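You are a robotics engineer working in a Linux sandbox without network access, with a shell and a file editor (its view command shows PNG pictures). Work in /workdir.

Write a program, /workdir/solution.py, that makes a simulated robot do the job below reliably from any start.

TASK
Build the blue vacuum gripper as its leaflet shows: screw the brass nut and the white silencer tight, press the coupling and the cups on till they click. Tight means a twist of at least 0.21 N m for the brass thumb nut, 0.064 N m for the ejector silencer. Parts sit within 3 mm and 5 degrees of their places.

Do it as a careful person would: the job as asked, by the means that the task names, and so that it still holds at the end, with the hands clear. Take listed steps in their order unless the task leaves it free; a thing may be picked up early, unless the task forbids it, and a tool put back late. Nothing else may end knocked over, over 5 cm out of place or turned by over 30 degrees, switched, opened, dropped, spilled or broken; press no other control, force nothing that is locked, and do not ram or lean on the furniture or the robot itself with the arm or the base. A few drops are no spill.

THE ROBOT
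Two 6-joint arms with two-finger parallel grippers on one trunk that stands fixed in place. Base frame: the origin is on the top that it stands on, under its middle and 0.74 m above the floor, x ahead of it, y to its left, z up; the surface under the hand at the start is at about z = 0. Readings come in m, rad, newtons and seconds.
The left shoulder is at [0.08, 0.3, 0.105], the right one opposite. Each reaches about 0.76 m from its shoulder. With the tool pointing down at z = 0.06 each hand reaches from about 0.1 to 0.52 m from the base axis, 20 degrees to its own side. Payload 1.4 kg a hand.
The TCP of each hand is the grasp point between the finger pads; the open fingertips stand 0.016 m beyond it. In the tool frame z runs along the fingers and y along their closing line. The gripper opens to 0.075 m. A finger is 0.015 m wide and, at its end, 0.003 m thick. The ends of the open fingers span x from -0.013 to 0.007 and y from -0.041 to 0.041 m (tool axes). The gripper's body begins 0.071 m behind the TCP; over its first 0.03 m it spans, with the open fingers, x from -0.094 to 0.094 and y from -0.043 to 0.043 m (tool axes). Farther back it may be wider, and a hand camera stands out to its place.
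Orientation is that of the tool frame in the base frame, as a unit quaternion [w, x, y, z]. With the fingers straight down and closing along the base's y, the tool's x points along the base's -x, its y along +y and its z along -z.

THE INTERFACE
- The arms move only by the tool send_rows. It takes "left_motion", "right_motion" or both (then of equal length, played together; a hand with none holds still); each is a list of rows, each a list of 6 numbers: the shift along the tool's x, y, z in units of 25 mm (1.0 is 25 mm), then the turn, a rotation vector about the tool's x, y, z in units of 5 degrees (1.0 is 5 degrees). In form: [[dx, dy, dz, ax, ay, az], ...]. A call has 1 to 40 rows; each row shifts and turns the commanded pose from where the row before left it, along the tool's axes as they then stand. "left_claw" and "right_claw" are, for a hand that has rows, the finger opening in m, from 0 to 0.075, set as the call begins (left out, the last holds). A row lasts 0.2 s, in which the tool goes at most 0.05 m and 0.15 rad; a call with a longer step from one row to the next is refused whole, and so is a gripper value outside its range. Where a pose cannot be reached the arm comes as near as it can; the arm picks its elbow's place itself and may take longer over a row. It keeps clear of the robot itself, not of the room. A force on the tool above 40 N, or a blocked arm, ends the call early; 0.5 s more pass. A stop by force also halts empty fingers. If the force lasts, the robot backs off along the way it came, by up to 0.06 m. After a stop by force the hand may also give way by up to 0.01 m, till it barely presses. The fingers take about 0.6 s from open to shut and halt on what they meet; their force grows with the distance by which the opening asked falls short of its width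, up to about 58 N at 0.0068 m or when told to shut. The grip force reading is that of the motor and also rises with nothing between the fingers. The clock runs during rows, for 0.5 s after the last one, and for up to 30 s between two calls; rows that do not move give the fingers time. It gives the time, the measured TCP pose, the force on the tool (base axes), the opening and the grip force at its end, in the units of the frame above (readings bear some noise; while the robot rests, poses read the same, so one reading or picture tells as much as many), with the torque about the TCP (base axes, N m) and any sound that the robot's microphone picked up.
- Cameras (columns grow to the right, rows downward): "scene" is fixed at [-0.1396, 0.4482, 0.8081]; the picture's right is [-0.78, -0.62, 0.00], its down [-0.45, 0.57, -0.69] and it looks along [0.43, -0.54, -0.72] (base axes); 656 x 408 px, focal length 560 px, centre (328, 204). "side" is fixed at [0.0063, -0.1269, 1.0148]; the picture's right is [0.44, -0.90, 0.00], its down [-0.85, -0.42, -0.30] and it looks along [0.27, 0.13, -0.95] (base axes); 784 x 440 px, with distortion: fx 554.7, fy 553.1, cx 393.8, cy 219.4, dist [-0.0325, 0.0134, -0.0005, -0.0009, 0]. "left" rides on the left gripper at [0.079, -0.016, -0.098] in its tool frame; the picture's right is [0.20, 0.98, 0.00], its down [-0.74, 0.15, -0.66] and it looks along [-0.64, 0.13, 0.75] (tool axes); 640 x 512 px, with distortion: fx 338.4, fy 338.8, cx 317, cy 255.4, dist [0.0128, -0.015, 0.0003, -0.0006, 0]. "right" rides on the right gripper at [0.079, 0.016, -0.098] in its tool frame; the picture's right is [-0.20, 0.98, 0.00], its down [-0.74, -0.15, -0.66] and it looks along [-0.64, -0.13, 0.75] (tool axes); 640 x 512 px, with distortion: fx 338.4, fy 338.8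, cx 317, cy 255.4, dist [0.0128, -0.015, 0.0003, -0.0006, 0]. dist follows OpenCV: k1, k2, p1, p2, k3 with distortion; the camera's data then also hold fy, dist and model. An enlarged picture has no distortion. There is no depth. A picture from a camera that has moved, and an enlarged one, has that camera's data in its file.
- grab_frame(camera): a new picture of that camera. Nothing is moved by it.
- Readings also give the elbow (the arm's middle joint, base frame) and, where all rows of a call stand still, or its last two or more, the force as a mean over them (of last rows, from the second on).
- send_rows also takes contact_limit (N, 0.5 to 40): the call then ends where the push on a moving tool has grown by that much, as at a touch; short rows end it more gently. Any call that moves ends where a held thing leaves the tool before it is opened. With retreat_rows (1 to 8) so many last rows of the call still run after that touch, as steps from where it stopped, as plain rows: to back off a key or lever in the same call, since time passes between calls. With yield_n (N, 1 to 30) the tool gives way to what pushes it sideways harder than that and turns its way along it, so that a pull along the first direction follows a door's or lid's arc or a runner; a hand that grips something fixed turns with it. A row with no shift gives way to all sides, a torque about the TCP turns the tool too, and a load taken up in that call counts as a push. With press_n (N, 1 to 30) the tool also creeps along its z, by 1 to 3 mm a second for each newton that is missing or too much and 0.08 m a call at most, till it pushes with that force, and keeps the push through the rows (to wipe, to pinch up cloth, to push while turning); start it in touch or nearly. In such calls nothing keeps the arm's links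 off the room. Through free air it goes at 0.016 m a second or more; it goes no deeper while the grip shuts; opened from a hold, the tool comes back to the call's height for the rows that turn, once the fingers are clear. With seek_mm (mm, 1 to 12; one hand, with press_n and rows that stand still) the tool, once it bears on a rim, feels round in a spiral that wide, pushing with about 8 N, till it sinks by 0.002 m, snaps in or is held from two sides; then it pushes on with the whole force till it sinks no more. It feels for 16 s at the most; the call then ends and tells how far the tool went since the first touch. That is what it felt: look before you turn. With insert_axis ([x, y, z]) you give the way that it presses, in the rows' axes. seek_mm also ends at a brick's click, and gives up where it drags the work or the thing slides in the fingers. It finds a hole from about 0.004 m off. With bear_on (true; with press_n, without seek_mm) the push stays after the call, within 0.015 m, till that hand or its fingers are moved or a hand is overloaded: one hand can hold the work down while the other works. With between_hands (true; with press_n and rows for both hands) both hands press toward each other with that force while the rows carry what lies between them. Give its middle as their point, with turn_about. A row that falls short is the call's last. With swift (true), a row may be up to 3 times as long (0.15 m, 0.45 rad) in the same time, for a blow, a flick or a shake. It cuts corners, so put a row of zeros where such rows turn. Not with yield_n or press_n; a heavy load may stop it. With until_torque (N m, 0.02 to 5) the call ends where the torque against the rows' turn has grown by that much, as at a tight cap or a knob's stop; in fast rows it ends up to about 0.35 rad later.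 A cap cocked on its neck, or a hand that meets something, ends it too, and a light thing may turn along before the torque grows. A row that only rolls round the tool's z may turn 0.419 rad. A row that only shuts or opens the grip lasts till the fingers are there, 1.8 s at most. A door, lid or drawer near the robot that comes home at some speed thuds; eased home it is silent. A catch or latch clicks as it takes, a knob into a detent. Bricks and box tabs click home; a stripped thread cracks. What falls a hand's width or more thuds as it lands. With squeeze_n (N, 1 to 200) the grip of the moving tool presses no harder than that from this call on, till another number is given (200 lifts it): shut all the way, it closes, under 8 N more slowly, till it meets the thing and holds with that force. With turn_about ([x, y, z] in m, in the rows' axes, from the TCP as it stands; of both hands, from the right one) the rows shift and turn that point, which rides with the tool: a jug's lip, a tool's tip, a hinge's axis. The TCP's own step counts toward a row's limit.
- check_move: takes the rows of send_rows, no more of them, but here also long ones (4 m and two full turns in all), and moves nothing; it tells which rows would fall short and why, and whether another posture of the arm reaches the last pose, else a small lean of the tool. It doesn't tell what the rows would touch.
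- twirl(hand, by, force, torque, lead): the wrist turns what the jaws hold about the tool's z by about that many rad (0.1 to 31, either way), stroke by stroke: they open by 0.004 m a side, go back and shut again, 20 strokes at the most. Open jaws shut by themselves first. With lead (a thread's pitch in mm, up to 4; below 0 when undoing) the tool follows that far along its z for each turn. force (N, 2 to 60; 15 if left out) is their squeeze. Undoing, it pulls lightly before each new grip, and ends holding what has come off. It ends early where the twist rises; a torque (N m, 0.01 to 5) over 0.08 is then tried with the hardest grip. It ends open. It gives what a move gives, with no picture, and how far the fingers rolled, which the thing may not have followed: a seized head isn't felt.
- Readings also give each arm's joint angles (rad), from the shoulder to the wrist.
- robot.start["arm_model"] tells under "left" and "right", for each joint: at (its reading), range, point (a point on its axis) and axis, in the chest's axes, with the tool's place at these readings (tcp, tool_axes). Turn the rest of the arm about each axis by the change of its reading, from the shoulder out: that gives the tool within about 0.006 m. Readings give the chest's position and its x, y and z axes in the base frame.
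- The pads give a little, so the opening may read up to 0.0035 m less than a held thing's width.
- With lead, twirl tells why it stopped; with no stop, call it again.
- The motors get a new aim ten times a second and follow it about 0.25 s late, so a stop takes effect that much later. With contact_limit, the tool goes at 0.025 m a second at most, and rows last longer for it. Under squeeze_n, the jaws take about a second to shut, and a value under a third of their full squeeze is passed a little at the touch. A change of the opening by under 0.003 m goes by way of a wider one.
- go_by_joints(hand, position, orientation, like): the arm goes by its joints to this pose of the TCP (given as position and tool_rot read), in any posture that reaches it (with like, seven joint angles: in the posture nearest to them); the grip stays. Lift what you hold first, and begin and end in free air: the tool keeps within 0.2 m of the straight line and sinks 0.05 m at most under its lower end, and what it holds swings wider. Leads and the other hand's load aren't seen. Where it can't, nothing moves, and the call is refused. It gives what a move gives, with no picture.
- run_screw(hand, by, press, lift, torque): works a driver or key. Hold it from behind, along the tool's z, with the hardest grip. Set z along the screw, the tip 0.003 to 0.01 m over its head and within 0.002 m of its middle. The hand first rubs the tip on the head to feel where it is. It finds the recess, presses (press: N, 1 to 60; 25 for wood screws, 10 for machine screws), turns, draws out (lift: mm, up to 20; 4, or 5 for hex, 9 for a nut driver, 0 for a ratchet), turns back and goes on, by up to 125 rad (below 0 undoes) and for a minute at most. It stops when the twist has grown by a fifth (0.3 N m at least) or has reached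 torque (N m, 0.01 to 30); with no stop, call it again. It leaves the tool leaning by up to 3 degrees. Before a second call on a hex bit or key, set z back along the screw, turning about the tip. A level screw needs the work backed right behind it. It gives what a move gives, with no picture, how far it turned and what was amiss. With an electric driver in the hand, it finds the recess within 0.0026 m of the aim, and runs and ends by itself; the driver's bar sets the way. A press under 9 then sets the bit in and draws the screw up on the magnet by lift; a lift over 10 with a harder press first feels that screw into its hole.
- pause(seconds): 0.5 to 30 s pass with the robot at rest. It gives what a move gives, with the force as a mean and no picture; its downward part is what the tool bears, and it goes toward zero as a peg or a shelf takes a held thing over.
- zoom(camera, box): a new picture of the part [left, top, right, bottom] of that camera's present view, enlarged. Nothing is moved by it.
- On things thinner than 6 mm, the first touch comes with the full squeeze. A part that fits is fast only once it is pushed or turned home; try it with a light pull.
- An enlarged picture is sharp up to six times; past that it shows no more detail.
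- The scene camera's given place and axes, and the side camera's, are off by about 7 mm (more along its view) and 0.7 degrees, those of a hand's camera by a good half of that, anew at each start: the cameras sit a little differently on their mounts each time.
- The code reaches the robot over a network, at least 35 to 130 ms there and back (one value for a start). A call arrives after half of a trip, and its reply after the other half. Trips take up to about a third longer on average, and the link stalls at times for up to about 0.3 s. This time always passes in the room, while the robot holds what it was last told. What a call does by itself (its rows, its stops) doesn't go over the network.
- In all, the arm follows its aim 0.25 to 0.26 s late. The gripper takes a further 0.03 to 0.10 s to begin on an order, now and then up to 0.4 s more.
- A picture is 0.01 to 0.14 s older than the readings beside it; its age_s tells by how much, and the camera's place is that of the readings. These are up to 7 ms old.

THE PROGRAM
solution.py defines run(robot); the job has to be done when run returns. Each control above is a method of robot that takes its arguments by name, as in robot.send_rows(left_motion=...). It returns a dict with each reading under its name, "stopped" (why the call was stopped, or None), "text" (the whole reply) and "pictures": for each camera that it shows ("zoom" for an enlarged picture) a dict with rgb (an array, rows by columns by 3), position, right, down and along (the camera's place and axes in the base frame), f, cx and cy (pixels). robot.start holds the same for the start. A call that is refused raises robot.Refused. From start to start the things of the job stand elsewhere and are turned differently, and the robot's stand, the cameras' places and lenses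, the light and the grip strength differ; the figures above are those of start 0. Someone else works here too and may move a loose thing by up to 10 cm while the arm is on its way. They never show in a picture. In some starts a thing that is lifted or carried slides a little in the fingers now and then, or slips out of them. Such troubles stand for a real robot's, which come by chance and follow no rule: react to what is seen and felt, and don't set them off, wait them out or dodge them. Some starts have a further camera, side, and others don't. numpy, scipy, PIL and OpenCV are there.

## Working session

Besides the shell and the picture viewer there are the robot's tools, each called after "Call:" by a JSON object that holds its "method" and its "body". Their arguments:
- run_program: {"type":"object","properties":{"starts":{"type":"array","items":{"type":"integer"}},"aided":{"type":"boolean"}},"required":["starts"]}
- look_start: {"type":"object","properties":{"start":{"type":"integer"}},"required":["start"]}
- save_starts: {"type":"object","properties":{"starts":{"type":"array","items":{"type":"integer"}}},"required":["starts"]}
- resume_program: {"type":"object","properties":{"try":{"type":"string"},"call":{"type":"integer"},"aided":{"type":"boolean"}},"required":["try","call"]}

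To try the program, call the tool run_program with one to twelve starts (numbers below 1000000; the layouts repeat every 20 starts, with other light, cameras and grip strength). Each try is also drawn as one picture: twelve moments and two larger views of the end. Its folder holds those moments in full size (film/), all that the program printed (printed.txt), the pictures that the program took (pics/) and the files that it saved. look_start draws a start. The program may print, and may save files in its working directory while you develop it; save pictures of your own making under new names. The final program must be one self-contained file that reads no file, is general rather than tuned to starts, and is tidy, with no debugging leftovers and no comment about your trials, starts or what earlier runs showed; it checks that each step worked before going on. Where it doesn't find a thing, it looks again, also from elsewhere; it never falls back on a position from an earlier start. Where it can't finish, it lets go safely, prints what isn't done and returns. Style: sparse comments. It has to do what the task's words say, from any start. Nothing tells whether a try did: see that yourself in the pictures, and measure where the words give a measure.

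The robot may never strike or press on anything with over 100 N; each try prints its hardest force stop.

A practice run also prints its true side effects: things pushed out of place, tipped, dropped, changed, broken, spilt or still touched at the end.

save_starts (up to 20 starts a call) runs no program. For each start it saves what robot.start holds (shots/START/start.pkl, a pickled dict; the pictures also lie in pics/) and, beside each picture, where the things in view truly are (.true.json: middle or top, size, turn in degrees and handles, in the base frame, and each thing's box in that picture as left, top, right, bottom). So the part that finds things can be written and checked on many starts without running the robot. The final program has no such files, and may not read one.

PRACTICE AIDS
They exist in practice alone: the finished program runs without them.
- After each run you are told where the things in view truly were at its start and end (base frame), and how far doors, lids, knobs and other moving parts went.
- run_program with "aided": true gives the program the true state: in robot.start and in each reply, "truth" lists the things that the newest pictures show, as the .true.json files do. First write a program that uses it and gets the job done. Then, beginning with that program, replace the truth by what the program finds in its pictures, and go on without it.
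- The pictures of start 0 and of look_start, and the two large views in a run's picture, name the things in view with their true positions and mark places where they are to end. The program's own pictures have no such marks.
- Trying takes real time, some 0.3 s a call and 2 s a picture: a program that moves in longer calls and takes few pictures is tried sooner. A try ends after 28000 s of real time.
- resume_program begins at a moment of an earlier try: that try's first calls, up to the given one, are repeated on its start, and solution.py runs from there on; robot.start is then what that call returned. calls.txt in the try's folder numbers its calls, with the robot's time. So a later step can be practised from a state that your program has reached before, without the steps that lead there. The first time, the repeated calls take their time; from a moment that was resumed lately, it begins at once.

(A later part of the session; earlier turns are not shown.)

View /tmp/v.png

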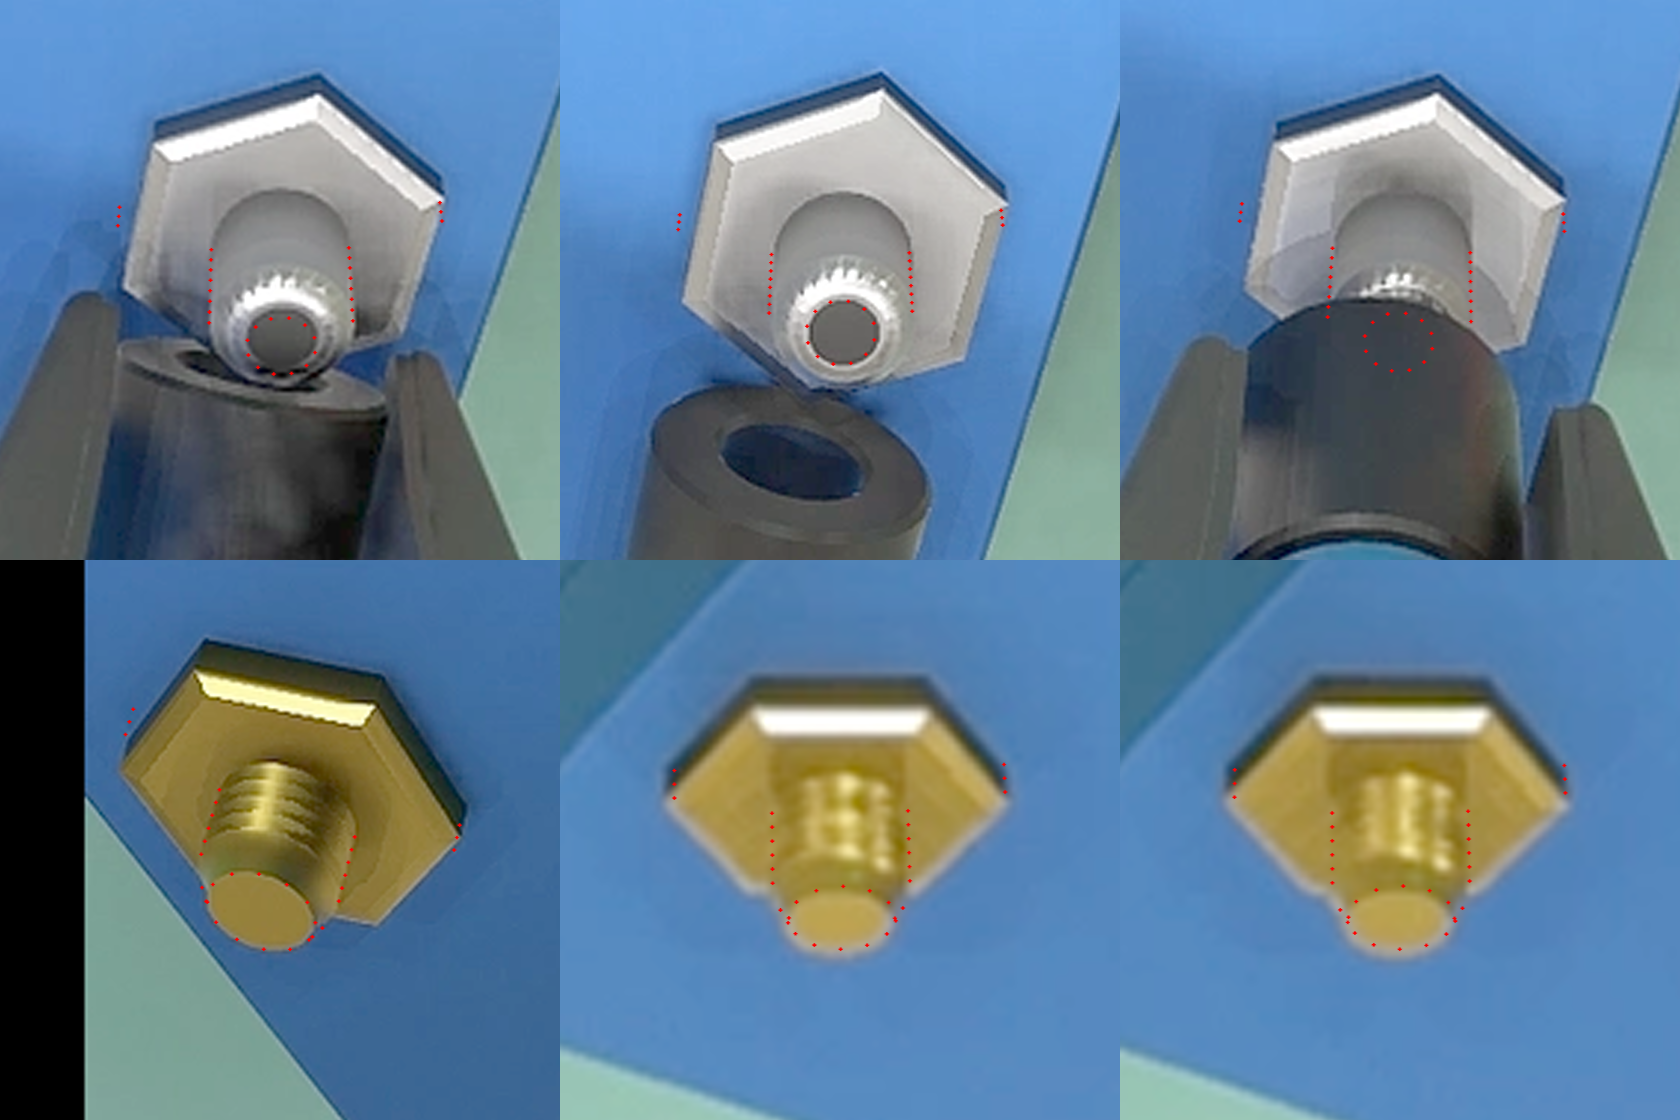

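```bash
cd /workdir; ls; ls dev dev/an runs; wc -l dev/*.py; cat dev/p1_geom.py
```

```text
dev
pics
runs
shots
solution.py
start0
tmp
dev:
an
build.py
cam0.py
dbg.py
debug.py
e1.py
e2.py
e3.py
e4.py
fit0.py
kin0.py
p1_geom.py
p2_vision.py
p3_arm.py
p4_cell.py
p5_job.py
pick.py
sheet.py
x1.py

dev/an:
a2.py
a3.py
a4.py
a5.py
a6.py
a7.py
bodyfits1.pkl
bodyfits7.pkl
load.py
mounts.pkl
off.py

runs:
002_start0
003_start0
004_start0
004_start20
005_start0
006_start0
006_start1
006_start2
006_start4
007_start1
007_start2
007_start6
007_start7
007_start8
007_start9
008_start1
008_start2
008_start6
008_start7
008_start8
008_start9
009_start0
009_start3
010_start0
011_start0
011_start1
012_start0
012_start1
013_start0
014_start0
014_start1
015_start1
016_start1
016_start4
   12 dev/build.py
   19 dev/cam0.py
    8 dev/dbg.py
   66 dev/debug.py
   24 dev/e1.py
   29 dev/e2.py
   15 dev/e3.py
   45 dev/e4.py
   43 dev/fit0.py
   50 dev/kin0.py
  299 dev/p1_geom.py
  306 dev/p2_vision.py
  319 dev/p3_arm.py
  288 dev/p4_cell.py
  288 dev/p5_job.py
   12 dev/pick.py
   12 dev/sheet.py
   24 dev/x1.py
 1859 total
"""Builds the four-cup vacuum gripper: stems, clamp plate, nut, coupling, silencer, cups."""
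from dataclasses import dataclass

import cv2
import numpy as np
from scipy.spatial import ConvexHull
from scipy.spatial.transform import Rotation

MM = 1e-3
DEG = np.pi / 180
UP = np.array([0.0, 0.0, 1.0])
SIDEWAYS = np.array([0.0, 1.0, 0.0])


class Trouble(Exception):
    """A step did not work and may be tried again."""


# ---------------------------------------------------------------- frames (most take stacks too)

SKEW = np.cross(np.eye(3), np.eye(3)[:, None]).reshape(3, 9)


def norm(vector):
    return np.sqrt(np.square(vector).sum(-1))


def unit(vector):
    return vector / np.maximum(norm(vector), 1e-12)[..., None]


def skew(vector):
    return (vector @ SKEW).reshape(np.shape(vector)[:-1] + (3, 3))


def cross(a, b):
    return (skew(a) @ np.asarray(b)[..., None])[..., 0]


def rot(vector):
    angle = np.maximum(norm(vector), 1e-9)[..., None, None]
    k = skew(vector) / angle
    return np.eye(3) + np.sin(angle) * k + (1 - np.cos(angle)) * k @ k


def rotvec(turn):
    sine = turn.reshape(turn.shape[:-2] + (9,)) @ SKEW.T / 2
    size = np.maximum(norm(sine), 1e-12)
    return sine * (np.arctan2(size, (np.trace(turn, axis1=-2, axis2=-1) - 1) / 2) / size)[..., None]


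def squared(axes):
    """The turn nearest to three rounded axes."""
    u, _, v = np.linalg.svd(np.array(axes).T)
    return u @ v


def swing(a, b):
    """The shortest turn that takes direction a to direction b."""
    axis = cross(a, b)
    return rot(unit(axis) * np.arctan2(norm(axis), np.dot(a, b)))


def frame(position=(0, 0, 0), turn=np.eye(3)):
    pose = np.zeros(np.broadcast_shapes(np.shape(position)[:-1], turn.shape[:-2]) + (4, 4))
    pose[..., :3, :3], pose[..., :3, 3], pose[..., 3, 3] = turn, position, 1
    return pose


def spun(angle, axis=UP):
    return frame(turn=rot(np.multiply.outer(angle, axis)))


def inverse(pose):
    turn = pose[..., :3, :3].swapaxes(-1, -2)
    return frame(-(turn @ pose[..., :3, 3:])[..., 0], turn)


def apply(pose, points):
    points = np.asarray(points, float)
    origin = pose[..., None, :3, 3] if pose.ndim > 2 and points.ndim > 1 else pose[..., :3, 3]
    return points @ pose[..., :3, :3].swapaxes(-1, -2) + origin


def nudged(pose, step):
    """The pose shifted by step[:3] and turned about its origin by step[3:], in base axes."""
    return frame(pose[..., :3, 3] + step[..., :3], rot(step[..., 3:]) @ pose[..., :3, :3])


def shifted(pose, shift):
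    return frame(pose[..., :3, 3] + shift, pose[..., :3, :3])


def difference(pose, origin):
    turn = pose[..., :3, :3] @ origin[..., :3, :3].swapaxes(-1, -2)
    return np.concatenate([pose[..., :3, 3] - origin[..., :3, 3], rotvec(turn)], -1)


def steps(start, goal, count):
    way = difference(goal, start)
    return list(nudged(start, np.linspace(way / count, way, count)))


def lean(pose):
    return np.arccos(np.clip(pose[..., 2, 2], -1, 1))


def heading(pose):
    return np.arctan2(pose[..., 1, 0], pose[..., 0, 0])


def flat_distance(a, b):
    return norm(a[..., :2, 3] - b[..., :2, 3])


def hand_pose(position, yaw, tilt=0.0):
    """Fingers down, the camera looking along yaw; a positive tilt points the fingers that way too."""
    return frame(position) @ spun(yaw) @ spun(np.pi - tilt, SIDEWAYS)


def grid(*ranges):
    return [values.ravel() for values in np.meshgrid(*ranges, indexing='ij')]


# ---------------------------------------------------------------- shapes

def line_edge(a, b, spacing=3 * MM):
    """An edge is rows of point and tangent."""
    count = max(2, int(norm(b - a) / spacing))
    share = (np.arange(count)[:, None] + 0.5) / count
    return np.c_[a + share * (b - a), np.tile(unit(b - a), (count, 1))]


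def circle_edge(centre, radius, count=0):
    count = count or int(np.clip(radius / MM * 4, 12, 48))
    a = np.arange(count) * 2 * np.pi / count
    return np.c_[centre + radius * np.c_[np.cos(a), np.sin(a), 0 * a], -np.sin(a), np.cos(a), 0 * a]


class Block:
    """A convex solid."""

    def __init__(self, corners, edges=None, colour=None):
        self.corners = np.array(corners, float)
        self.planes = np.unique(ConvexHull(self.corners).equations.round(9), axis=0)
        self.centre = self.corners.mean(0)
        self.reach = norm(self.corners - self.centre).max()
        self.height = self.corners[:, 2].max()
        self.lines = edges
        self.pieces = [(self.corners, colour)]

    def gap(self, points):
        return (points @ self.planes[:, :3].T + self.planes[:, 3]).max(-1)

    def contains(self, points):
        return self.gap(points) < -0.2 * MM

    def edges(self, eye):
        return self.lines

    def rests(self):
        return spun(np.arange(0, 180, 10) * DEG)


def box(x, y, z, holes=(), colour=None):
    """A box from ranges in mm, with the outline of its top and of the holes (x, y, radius) in it."""
    ring = np.array([(x[0], y[0], z[1]), (x[1], y[0], z[1]), (x[1], y[1], z[1]), (x[0], y[1], z[1])]) * MM
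    edges = [line_edge(ring[i - 1], ring[i]) for i in range(4)]
    edges += [circle_edge(np.array([a, b, z[1]]) * MM, r * MM) for a, b, r in holes]
    return Block(np.r_[ring, ring - UP * (z[1] - z[0]) * MM], np.vstack(edges), colour)


class Lathe:
    """A solid of revolution: its profile is (radius, height) in mm, from the foot up."""

    def __init__(self, profile, rims=(), marks=(), colours=((np.inf, None),)):
        self.radii, self.heights = np.array(profile, float).T * MM
        self.radius, self.height = self.radii.max(), self.heights[-1]
        self.centre = UP * self.height / 2
        self.reach = np.hypot(self.radius, self.height / 2)
        rings = [(self.radii[i], self.heights[i]) for i in rims] + [(r * MM, z * MM) for r, z in marks]
        self.rings = [circle_edge(UP * z, r) for r, z in rings]
        self.steps = np.flatnonzero(np.diff(self.heights) > 0)
        self.pieces = []
        for i in self.steps:
            ends = [circle_edge(UP * self.heights[k], self.radii[k], 20)[:, :3] for k in (i, i + 1)]
            colour = next(name for top, name in colours if self.heights[i] < top * MM - 1e-6)
            self.pieces.append((np.vstack(ends), colour))
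        self.corners = np.vstack([points for points, _ in self.pieces])

    def gap(self, points):
        i, z = self.steps, points[..., 2:]
        out = norm(points[..., :2])[..., None] - np.maximum(self.radii[i], self.radii[i + 1])
        over = np.maximum(self.heights[i] - z, z - self.heights[i + 1])
        return (np.hypot(np.maximum(out, 0), np.maximum(over, 0)) + np.minimum(np.maximum(out, over), 0)).min(-1)

    def contains(self, points):
        z = points[..., 2]
        inside = norm(points[..., :2]) < np.interp(z, self.heights, self.radii) - 0.1 * MM
        return inside & (z > self.heights[0] + 0.1 * MM) & (z < self.height - 0.1 * MM)

    def edges(self, eye):
        found = list(self.rings)
        for i in np.flatnonzero(np.diff(self.heights) > 1.9 * MM):
            (r0, r1), (z0, z1) = self.radii[i:i + 2], self.heights[i:i + 2]
            cosine = (r0 + (r1 - r0) / (z1 - z0) * (eye[2] - z0)) / max(np.hypot(*eye[:2]), 1e-6)
            if abs(cosine) < 0.95:
                for angle in np.arctan2(eye[1], eye[0]) + np.arccos(cosine) * np.array([1, -1]):
                    out = np.array([np.cos(angle), np.sin(angle), 0])
                    found.append(line_edge(out * r0 + UP * z0, out * r1 + UP * z1, MM))
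        return np.vstack(found)

    def rests(self):
        """The poses in which it can lie with its middle over the origin, the upright one first."""
        section = np.r_[np.c_[self.radii, self.heights], np.c_[-self.radii, self.heights]] - self.centre[1:]
        hull, poses = ConvexHull(section), []
        for ends, (out, along, offset) in sorted(zip(hull.simplices, hull.equations), key=lambda side: side[1][1]):
            span = section[ends] @ [-along, out]
            if out > -1e-6 and span.min() < 0 < span.max() and np.ptp(span) > 7 * MM:
                pose = frame(-offset * UP) @ spun(np.arctan2(out, -along), SIDEWAYS) @ frame(-self.centre)
                poses += list(spun(np.arange(0, 360, 15 if out > 0.1 else 360) * DEG) @ pose)
        return np.array(poses)


class Balls:
    def __init__(self, centres, radii):
        self.centres, self.radii = centres, radii
        self.centre = centres.mean(0)
        self.reach = (norm(centres - self.centre) + radii).max()
        shell = unit(np.array(grid(*[(-1, 0, 1)] * 3)).T)
        self.pieces = [(centre + 1.05 * radius * shell, None) for centre, radius in zip(centres, radii)]

    def gap(self, points):
        return (norm(points[..., None, :] - self.centres) - self.radii).min(-1)


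@dataclass(eq=False)
class Thing:
    name: str
    shape: object
    pose: np.ndarray
    score: float = 0.0

    @property
    def middle(self):
        return apply(self.pose, self.shape.centre)

    @property
    def top(self):
        return apply(self.pose, self.shape.corners)[:, 2].max()

    def at(self, pose):
        return Thing(self.name, self.shape, pose, self.score)


def clearance(points, radii, things, most=30 * MM):
    """For each set of balls, the least gap to the things or to the mat."""
    gaps = np.minimum(points[..., 2] - radii + 4 * MM, most)
    for thing in things:
        near = norm(points - thing.middle) < thing.shape.reach + radii + most
        if near.any():
            gap = thing.shape.gap(apply(inverse(thing.pose), points[near])) - np.broadcast_to(radii, near.shape)[near]
            gaps[near] = np.minimum(gaps[near], gap)
    return gaps.min(-1)


SOCKETS = [(x, y) for x in (17, -17) for y in (45, -45)]
PORT_Y = 86
BODY_TOP = 45 * MM

SHAPES = {
    'stem': Lathe([(4, 0), (5, 1), (5, 12), (9, 12), (9, 17), (6, 17), (6, 35.5), (4.8, 39), (3.5, 39), (3.5, 46),
                   (2.5, 47)], rims=(1, 3, 4, 7), marks=[(1.5, 47)], colours=[(99, 'brass')]),
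    'plate': box((-28, 28), (-58, 58), (0, 9), [(x, y, 6.5) for x, y in SOCKETS] + [(0, 0, 4.5)], 'pale'),
    'nut': Lathe([(8, 0), (8, 5), (14.7, 5), (14.7, 15)], rims=(2, 3), marks=[(4.4, 15)], colours=[(99, 'brass')]),
    'coupling': Lathe([(8.3, 0), (8.3, 20), (7.3, 20), (7.3, 23.3), (6.6, 24)], rims=(0, 1, 2, 3),
                      marks=[(2.9, 24)], colours=[(20, 'dark'), (99, 'blue')]),
    'silencer': Lathe([(8.8, 0), (8.8, 10), (8.5, 10), (8.5, 27), (7.3, 29)], rims=(0, 2, 4),
                      colours=[(10, 'dark'), (99, 'pale')]),
    'cup': Lathe([(9, 0), (9, 10), (12.5, 14), (12.5, 15), (9, 19), (13, 23), (13, 24)], rims=(0, 2, 5, 6),
                 colours=[(99, 'orange')]),
    'rack': box((-40, 40), (-40, 40), (0, 18), colour='pale'),
}
RESTS = {name: shape.rests() for name, shape in SHAPES.items()}

# The body and what stands around it, in the frame of the middle of the body's top.
BODY = [
    Thing('body', box((-33, 33), (-100, 100), (-20, 0), [(x, y, 5.4) for x, y in SOCKETS]), frame()),
    Thing('stud', Lathe([(3.9, 0), (3.9, 23.5), (3, 25)], rims=(2,)), frame()),
    Thing('nipple', Lathe([(9.5, 0), (9.5, 3), (4, 3), (4, 11.5), (2.7, 13)], marks=[(1.9, 13)]),
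          frame([0, PORT_Y * MM, 0])),
    Thing('port', Lathe([(9.5, 0), (9.5, 3), (3.9, 3), (3.9, 9), (3, 11)], rims=(4,)), frame([0, -PORT_Y * MM, 0])),
]
SURROUNDINGS = [Thing('fixture', shape, frame()) for shape in (
    box((-51, 51), (-70, 70), (-45, -34)), box((-28, 28), (-28, 28), (-34, -20)),
    box((-250, 190), (345, 900), (-45, 10)), box((-500, -30), (-900, -372), (-45, 35)))]
LEAFLETS = [(176, -233, 187), (-38, -870, -425), (180, 420, 860)]  # foot and ends; each may stand to one side
TAPES = np.array([-323, 311]) * MM
POLE = Thing('pole', Lathe([(50, 0), (50, 40), (42, 40), (42, 85), (24, 85), (24, 900)]), frame())
```

```bash
cd /workdir; cat dev/p2_vision.py
```

```text
# ---------------------------------------------------------------- seeing

class View:
    """A picture with the pose of its camera."""

    def __init__(self, picture, pose=None):
        axes = [picture['right'], picture['down'], picture['along']]
        self.pose = frame(picture['position'], squared(axes)) if pose is None else pose
        self.focal = np.array([picture['f'], picture.get('fy', picture['f'])])
        self.centre = np.array([picture['cx'], picture['cy']])
        self.dist = np.array(picture.get('dist', np.zeros(5)))
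        self.size = np.array(picture['rgb'].shape[1::-1])
        smooth = cv2.GaussianBlur(picture['rgb'].astype(np.float32), (0, 0), 0.7)
        red, green, blue = np.moveaxis(np.log(smooth + 8), -1, 0)
        self.tones = np.dstack([(red + green + blue) / 3, red - green, blue - green])
        self.signal = np.sqrt(smooth + 8)

    @property
    def eye(self):
        return self.pose[:3, 3]

    def bend(self, n):
        k1, k2, p1, p2, k3 = self.dist
        x, y = n[..., 0], n[..., 1]
        r = np.minimum(x * x + y * y, 2.0)
        gain = 1 + r * (k1 + r * (k2 + r * k3))
        return np.stack([x * gain + 2 * p1 * x * y + p2 * (r + 2 * x * x),
                         y * gain + 2 * p2 * x * y + p1 * (r + 2 * y * y)], -1)

    def depth(self, points):
        return (points - self.eye) @ self.pose[:3, 2]

    def pixel(self, points):
        local = (points - self.eye) @ self.pose[:3, :3]
        return self.bend(np.clip(local[..., :2] / np.maximum(local[..., 2:], 5 * MM), -9, 9)) * self.focal + self.centre

    def ray(self, pixels):
        target = (np.asarray(pixels, float) - self.centre) / self.focal
        n = target
        for _ in range(4):
            n = n + target - self.bend(n)
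        return np.concatenate([n, np.ones_like(n[..., :1])], -1) @ self.pose[:3, :3].T

    def on_level(self, pixels, height):
        ray = self.ray(pixels)
        return self.eye + ray * (height - self.eye[2]) / np.minimum(ray[..., 2:], -1e-3)

    def shows(self, pixels, border=3):
        return ((pixels > border) & (pixels < self.size - 1 - border)).all(-1)

    def scale(self, point):
        """Pixels to the metre at that point."""
        return self.focal[0] / max(self.depth(point), 0.02)

    def colours(self):
        light, red, blue = np.moveaxis(cv2.GaussianBlur(self.tones, (0, 0), 0.6), -1, 0)
        mat = (red < -0.22) & (red > -0.65) & (blue < 0.05) & (blue > -0.35)
        level = 4.6
        if (mat & (light > 4)).mean() > 0.05:
            level, mat_red, mat_blue = np.median(self.tones[mat & (light > 4)], axis=0)
            red, blue = red - mat_red - 0.38, blue - mat_blue - 0.13
        warm = red + 0.5 * blue
        dark = light < level - 0.8
        return {'brass': (blue < -0.42) & (warm < 0),
                'orange': (red > 0.3) & (warm >= 0),
                'blue': (blue > 0.17) & (red < -0.4),
                'pale': (np.abs(red + 0.03) < 0.17) & (np.abs(blue) < 0.2) & (light > level - 0.6),
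                'dark': dark,
                'mat': (np.abs(red + 0.38) < 0.15) & (np.abs(blue + 0.13) < 0.17) & ~dark}

    def draw(self, canvas, points, value=1, corner=(0, 0)):
        if len(points):
            hull = cv2.convexHull(((self.pixel(points) - corner) * 8).round().astype(np.int32))
            cv2.fillConvexPoly(canvas, hull, value, shift=3)

    def cover(self, things, margin=0):
        canvas = np.zeros(self.size[::-1], np.uint8)
        for thing in things:
            for points, _ in thing.shape.pieces:
                self.draw(canvas, in_front(self, apply(thing.pose, points)))
        return cv2.dilate(canvas, np.ones((2 * margin + 1,) * 2, np.uint8)) > 0


def in_front(view, points, near=0.02):
    """The corners of a convex solid, cut off where it reaches behind the camera."""
    depth = view.depth(points) - near
    front, back = points[depth > 0], points[depth <= 0]
    share = (depth[depth > 0][:, None] / (depth[depth > 0][:, None] - depth[depth <= 0]))[..., None]
    return np.r_[front, (front[:, None] + share * (back - front[:, None])).reshape(-1, 3)]


def sample(image, pixels):
    pixels = pixels.astype(np.float32)
    return cv2.remap(image, pixels[..., 0], pixels[..., 1], cv2.INTER_LINEAR, borderMode=cv2.BORDER_REPLICATE)


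def hidden(points, eye, things, margin=0.0):
    """Which points lie behind one of the things, seen from the eye."""
    covered = np.zeros(len(points), bool)
    way = unit(eye - points)
    for thing in things:
        along = ((thing.middle - points) * way).sum(1)
        miss = norm(points + along[:, None] * way - thing.middle)
        reach = thing.shape.reach + margin
        near = np.flatnonzero(~covered & (miss < reach) & (along > -reach))
        if len(near):
            first = np.maximum(along[near] - reach, 0.4 * MM + 2 * margin)
            last = np.minimum(along[near] + reach, norm(eye - points[near]))
            steps = first[:, None] + (last - first)[:, None] * np.linspace(0, 1, 60)
            local = apply(inverse(thing.pose), points[near, None] + steps[..., None] * way[near, None])
            inside = thing.shape.gap(local) < margin if margin else thing.shape.contains(local)
            covered[near] = inside.any(1)
    return covered


def outline(view, things, others):
    """The visible edges of the things: points, their pixels and the normals in the picture."""
    points, ahead = [], []
    for thing in things:
        edges = thing.shape.edges(apply(inverse(thing.pose), view.eye))
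        points.append(apply(thing.pose, edges[:, :3]))
        ahead.append(apply(thing.pose, edges[:, :3] + 0.1 * MM * edges[:, 3:]))
    points, ahead = np.vstack(points), np.vstack(ahead)
    pixels = view.pixel(points)
    keep = view.shows(pixels) & (view.depth(points) > 0.03)
    keep[keep] = ~hidden(points[keep], view.eye, things)
    keep[keep] = ~hidden(points[keep], view.eye, others, 0.8 * MM)
    tangents = unit(view.pixel(ahead[keep]) - pixels[keep])
    return points[keep], pixels[keep], tangents[:, ::-1] * [-1, 1]


def best_shift(view, pixels, normals, reach):
    """The shift in the picture, up to reach pixels, that lays an outline on the most edges, and its worth."""
    step = max(1.0, reach / 14)
    signal = cv2.GaussianBlur(view.signal, (0, 0), 0.6 * step)
    grid = np.arange(-reach, reach + 0.1, step)
    shifts = np.stack(np.meshgrid(grid, grid), -1).reshape(-1, 2)
    spots = pixels + shifts[:, None]
    change = norm(sample(signal, spots + normals * step) - sample(signal, spots - normals * step))
    score = (change / (change + 1.0)).mean(1) * (1 - 0.1 * (shifts ** 2).sum(1) / reach ** 2)
    return shifts[np.argmax(score)], score.max()


def find_edges(view, pixels, normals, reach):
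    """For each point, the offset along its normal of the likeliest edge, and that edge's strength."""
    offsets = np.arange(-int(reach) - 2, int(reach) + 2.1, 0.5)
    spots = pixels[:, None] + normals[:, None] * offsets[:, None]
    side = normals[:, None, ::-1] * [-1, 1]
    profile = sum(sample(view.signal, spots + k * side) for k in (-1.5, 0, 1.5)) / 3
    change = norm(profile[:, 4:] - profile[:, :-4])
    left, mid, right = change[:, :-2], change[:, 1:-1], change[:, 2:]
    offsets = offsets[3:-3]
    worth = np.sqrt(mid) * ((mid >= left) & (mid > right)) * np.exp(-0.7 * (offsets / reach) ** 2)
    k = np.argmax(worth, axis=1)
    a, b, c = (values[np.arange(len(k)), k] for values in (left, mid, right))
    between = np.clip(0.25 * (a - c) / np.minimum(a - 2 * b + c, -1e-6), -0.25, 0.25)
    return offsets[k] + between, b * (worth.max(1) > 0)


@dataclass
class Fit:
    pose: np.ndarray
    support: float
    count: int
    information: np.ndarray


def fit_pose(views, things, others=(), search=4 * MM, spread=(4 * MM, 4 * DEG), first=1.5 * MM):
    """Lays the edges of rigidly joined things on the pictures and gives the pose of the first."""
    start = pose = things[0].pose
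    origin = inverse(start)
    prior = np.diag(1 / np.repeat(spread, 3) ** 2) if len(spread) == 2 else np.diag(1 / np.square(spread))

    def outlines():
        return [(view, *outline(view, placed(things, pose @ origin), others)) for view in views]

    view, points, pixels, normals = outlines()[0]
    if search and len(points) > 8:
        middle = points.mean(0)
        shift = best_shift(view, pixels, normals, search * view.scale(middle))[0] / view.scale(middle)
        start = pose = shifted(pose, view.pose[:3, :2] @ shift)
    support, count, information = 0.0, 0, np.zeros((6, 6))
    for reach in first * np.array([1, 0.6, 0.35, 0.2, 0.2]):
        matches = []
        for view, points, pixels, normals in outlines():
            if len(points):
                span = max(reach * view.scale(points.mean(0)), 1.5)
                offsets, strength = find_edges(view, pixels, normals, span)
                matches.append((view, apply(inverse(pose), points), pixels + normals * offsets[:, None], normals,
                                np.clip(strength / 0.4 - 0.4, 0, 1), np.full(len(points), max(span / 3, 0.5))))
        if sum(len(match[1]) for match in matches) < 12:
            return Fit(pose, 0.0, 0, information)
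        trust, width = (np.concatenate([match[k] for match in matches]) for k in (4, 5))

        def errors(at):
            return np.concatenate([((v.pixel(apply(at, local)) - seen) * n).sum(1) for v, local, seen, n, *_ in matches])

        slope = (np.array([errors(at) for at in nudged(pose, np.eye(6) * 1e-6)]) - errors(pose)).T / 1e-6
        for _ in range(4):
            error = errors(pose)
            weight = trust / (1 + (error / width) ** 2) ** 2 / (3 * width) ** 2
            information = slope.T @ (weight[:, None] * slope)
            pull = slope.T @ (weight * error) + prior @ difference(pose, start)
            pose = nudged(pose, -np.linalg.solve(information + prior, pull))
        good = (trust > 0.3) & (np.abs(errors(pose)) < 1.5 * width)
        support, count = good.mean(), int(good.sum())
    return Fit(pose, support, count, information)


def search_pose(view, things, others):
    """As fit_pose, from a guess that may be centimetres and some degrees off."""
    start = things[0].pose
    points, _, normals = outline(view, things, others)
    if len(points) < 30:
        return Fit(start, 0.0, 0, np.zeros((6, 6)))
    scale, guesses = view.scale(points.mean(0)), []
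    for yaw, nearer in zip(*grid(np.arange(-9, 10, 3) * DEG, [-14 * MM, 0, 14 * MM])):
        pose = nudged(start, np.r_[unit(view.eye - points.mean(0)) * nearer, UP * yaw])
        shift, worth = best_shift(view, view.pixel(apply(pose @ inverse(start), points[::2])), normals[::2], 28 * MM * scale)
        guesses.append((worth, shifted(pose, view.pose[:3, :2] @ shift / scale)))
    fits = []
    for _, pose in sorted(guesses, key=lambda guess: -guess[0])[:8]:
        for first in (7 * MM, 3 * MM):
            fit = fit_pose([view], placed(things, pose @ inverse(start)), others, 0, (10 * MM, 4 * DEG), first)
            pose = fit.pose
        fits.append(fit)
        if fit.support > 0.7:
            break
    return max(fits, key=lambda fit: fit.support)


def placed(things, pose):
    return [thing.at(pose @ thing.pose) for thing in things]


def silhouette(view, thing, corner, size):
    """For each of the thing's colours, where it shows in a window of the picture."""
    canvas = np.zeros(size[::-1], np.uint8)
    pieces = [(apply(thing.pose, points), colour) for points, colour in thing.shape.pieces]
    names = sorted({colour for _, colour in pieces})
    for points, colour in sorted(pieces, key=lambda piece: -norm(piece[0].mean(0) - view.eye)):
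        view.draw(canvas, points, names.index(colour) + 1, corner)
    return {name: canvas == k + 1 for k, name in enumerate(names)}


def match(view, colours, free, thing, middle, extent):
    """Slides a resting part over a blob of colour; gives how well it explains it, and where."""
    level = thing.middle[2]
    thing = thing.at(shifted(thing.pose, view.on_level(middle, level) - thing.middle))
    pixels = view.pixel(apply(thing.pose, thing.shape.corners))
    corner, size = np.floor(pixels.min(0)).astype(int) - 1, np.ceil(np.ptp(pixels, axis=0)).astype(int) + 3
    if size.max() > 500:
        return -np.inf, thing
    slide = np.maximum(np.abs(extent - size) // 2, size // 4) + 3
    window = np.stack(np.meshgrid(*[np.arange(c - s, c + n + s) for c, n, s in zip(corner, size, slide)]), -1)
    inside = view.shows(window, 0)
    x, y = np.moveaxis(np.clip(window, 0, view.size - 1), -1, 0)
    gain = 0
    for colour, mask in silhouette(view, thing, corner, size).items():
        worth = np.where(colours[colour][y, x], 1, np.where(colours['mat'][y, x], -1, -0.2)) * (inside & free[y, x])
        gain = gain + cv2.matchTemplate(worth.astype(np.float32), mask.astype(np.float32), cv2.TM_CCORR)
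    _, best, _, at = cv2.minMaxLoc(gain)
    thing.pose = shifted(thing.pose, view.on_level(view.pixel(thing.middle) + at - slide, level) - thing.middle)
    return best * (1.12 if lean(thing.pose) < 0.1 else 1), thing


KINDS = {'pale': ('plate', 'rack', 'silencer'), 'orange': ('cup',), 'brass': ('stem', 'nut'),
         'blue': ('coupling',), 'dark': ('coupling',)}


def spot(view, colours, free):
    """The parts that stand out from the mat in the free pixels of a picture."""
    found, free = [], free.copy()
    for colour, names in KINDS.items():
        left = cv2.morphologyEx(colours[colour].astype(np.uint8), cv2.MORPH_OPEN, np.ones((3, 3))) > 0
        for _ in range(12):
            count, labels, stats, centres = cv2.connectedComponentsWithStats((left & free).astype(np.uint8))
            areas = [stats[k, 4] / view.scale(view.on_level(centres[k], 0.015)) ** 2 * (stats[k, 4] > 20)
                     for k in range(1, count)]
            if max(areas, default=0) < (8 * MM) ** 2:
                break
            blob = labels == np.argmax(areas) + 1
            pixels = np.argwhere(blob)[:, ::-1]
            extent = np.ptp(pixels, axis=0)
            tries = [match(view, colours, free, Thing(name, SHAPES[name], rest), pixels.mean(0), extent)
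                     for name in names for rest in RESTS[name]]
            tries = [match(view, colours, free, thing, view.pixel(thing.middle), extent)
                     for _, thing in sorted(tries, key=lambda result: -result[0])[:8]]
            thing = max(tries, key=lambda result: result[0])[1]
            shown = silhouette(view, thing, (0, 0), view.size)
            whole = np.any(list(shown.values()), axis=0)
            grown = cv2.dilate(whole.astype(np.uint8), np.ones((7, 7))) > 0
            right = sum((mask & colours[name] & free).sum() for name, mask in shown.items())
            visible = (whole & free).sum() / max(whole.sum(), 1)
            in_frame = view.shows(view.pixel(apply(thing.pose, thing.shape.corners)), 0).mean()
            fill, spill = right / max((whole & free).sum(), 1), colours[colour][grown & ~whole].mean() if whole.any() else 1
            note('blob', colour, thing.name, round(lean(thing.pose) / DEG), thing.middle, np.array([fill, spill, visible, in_frame]), level=2)  #D
            if fill > 0.55 and spill < 0.45 and visible * in_frame > 0.6:
                thing.score = fill * (visible * in_frame) ** 2 * view.scale(thing.middle) * MM
                found.append(thing)
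                free &= ~grown
            if thing not in found or not (blob & whole).any():
                left &= ~blob
    return found
```

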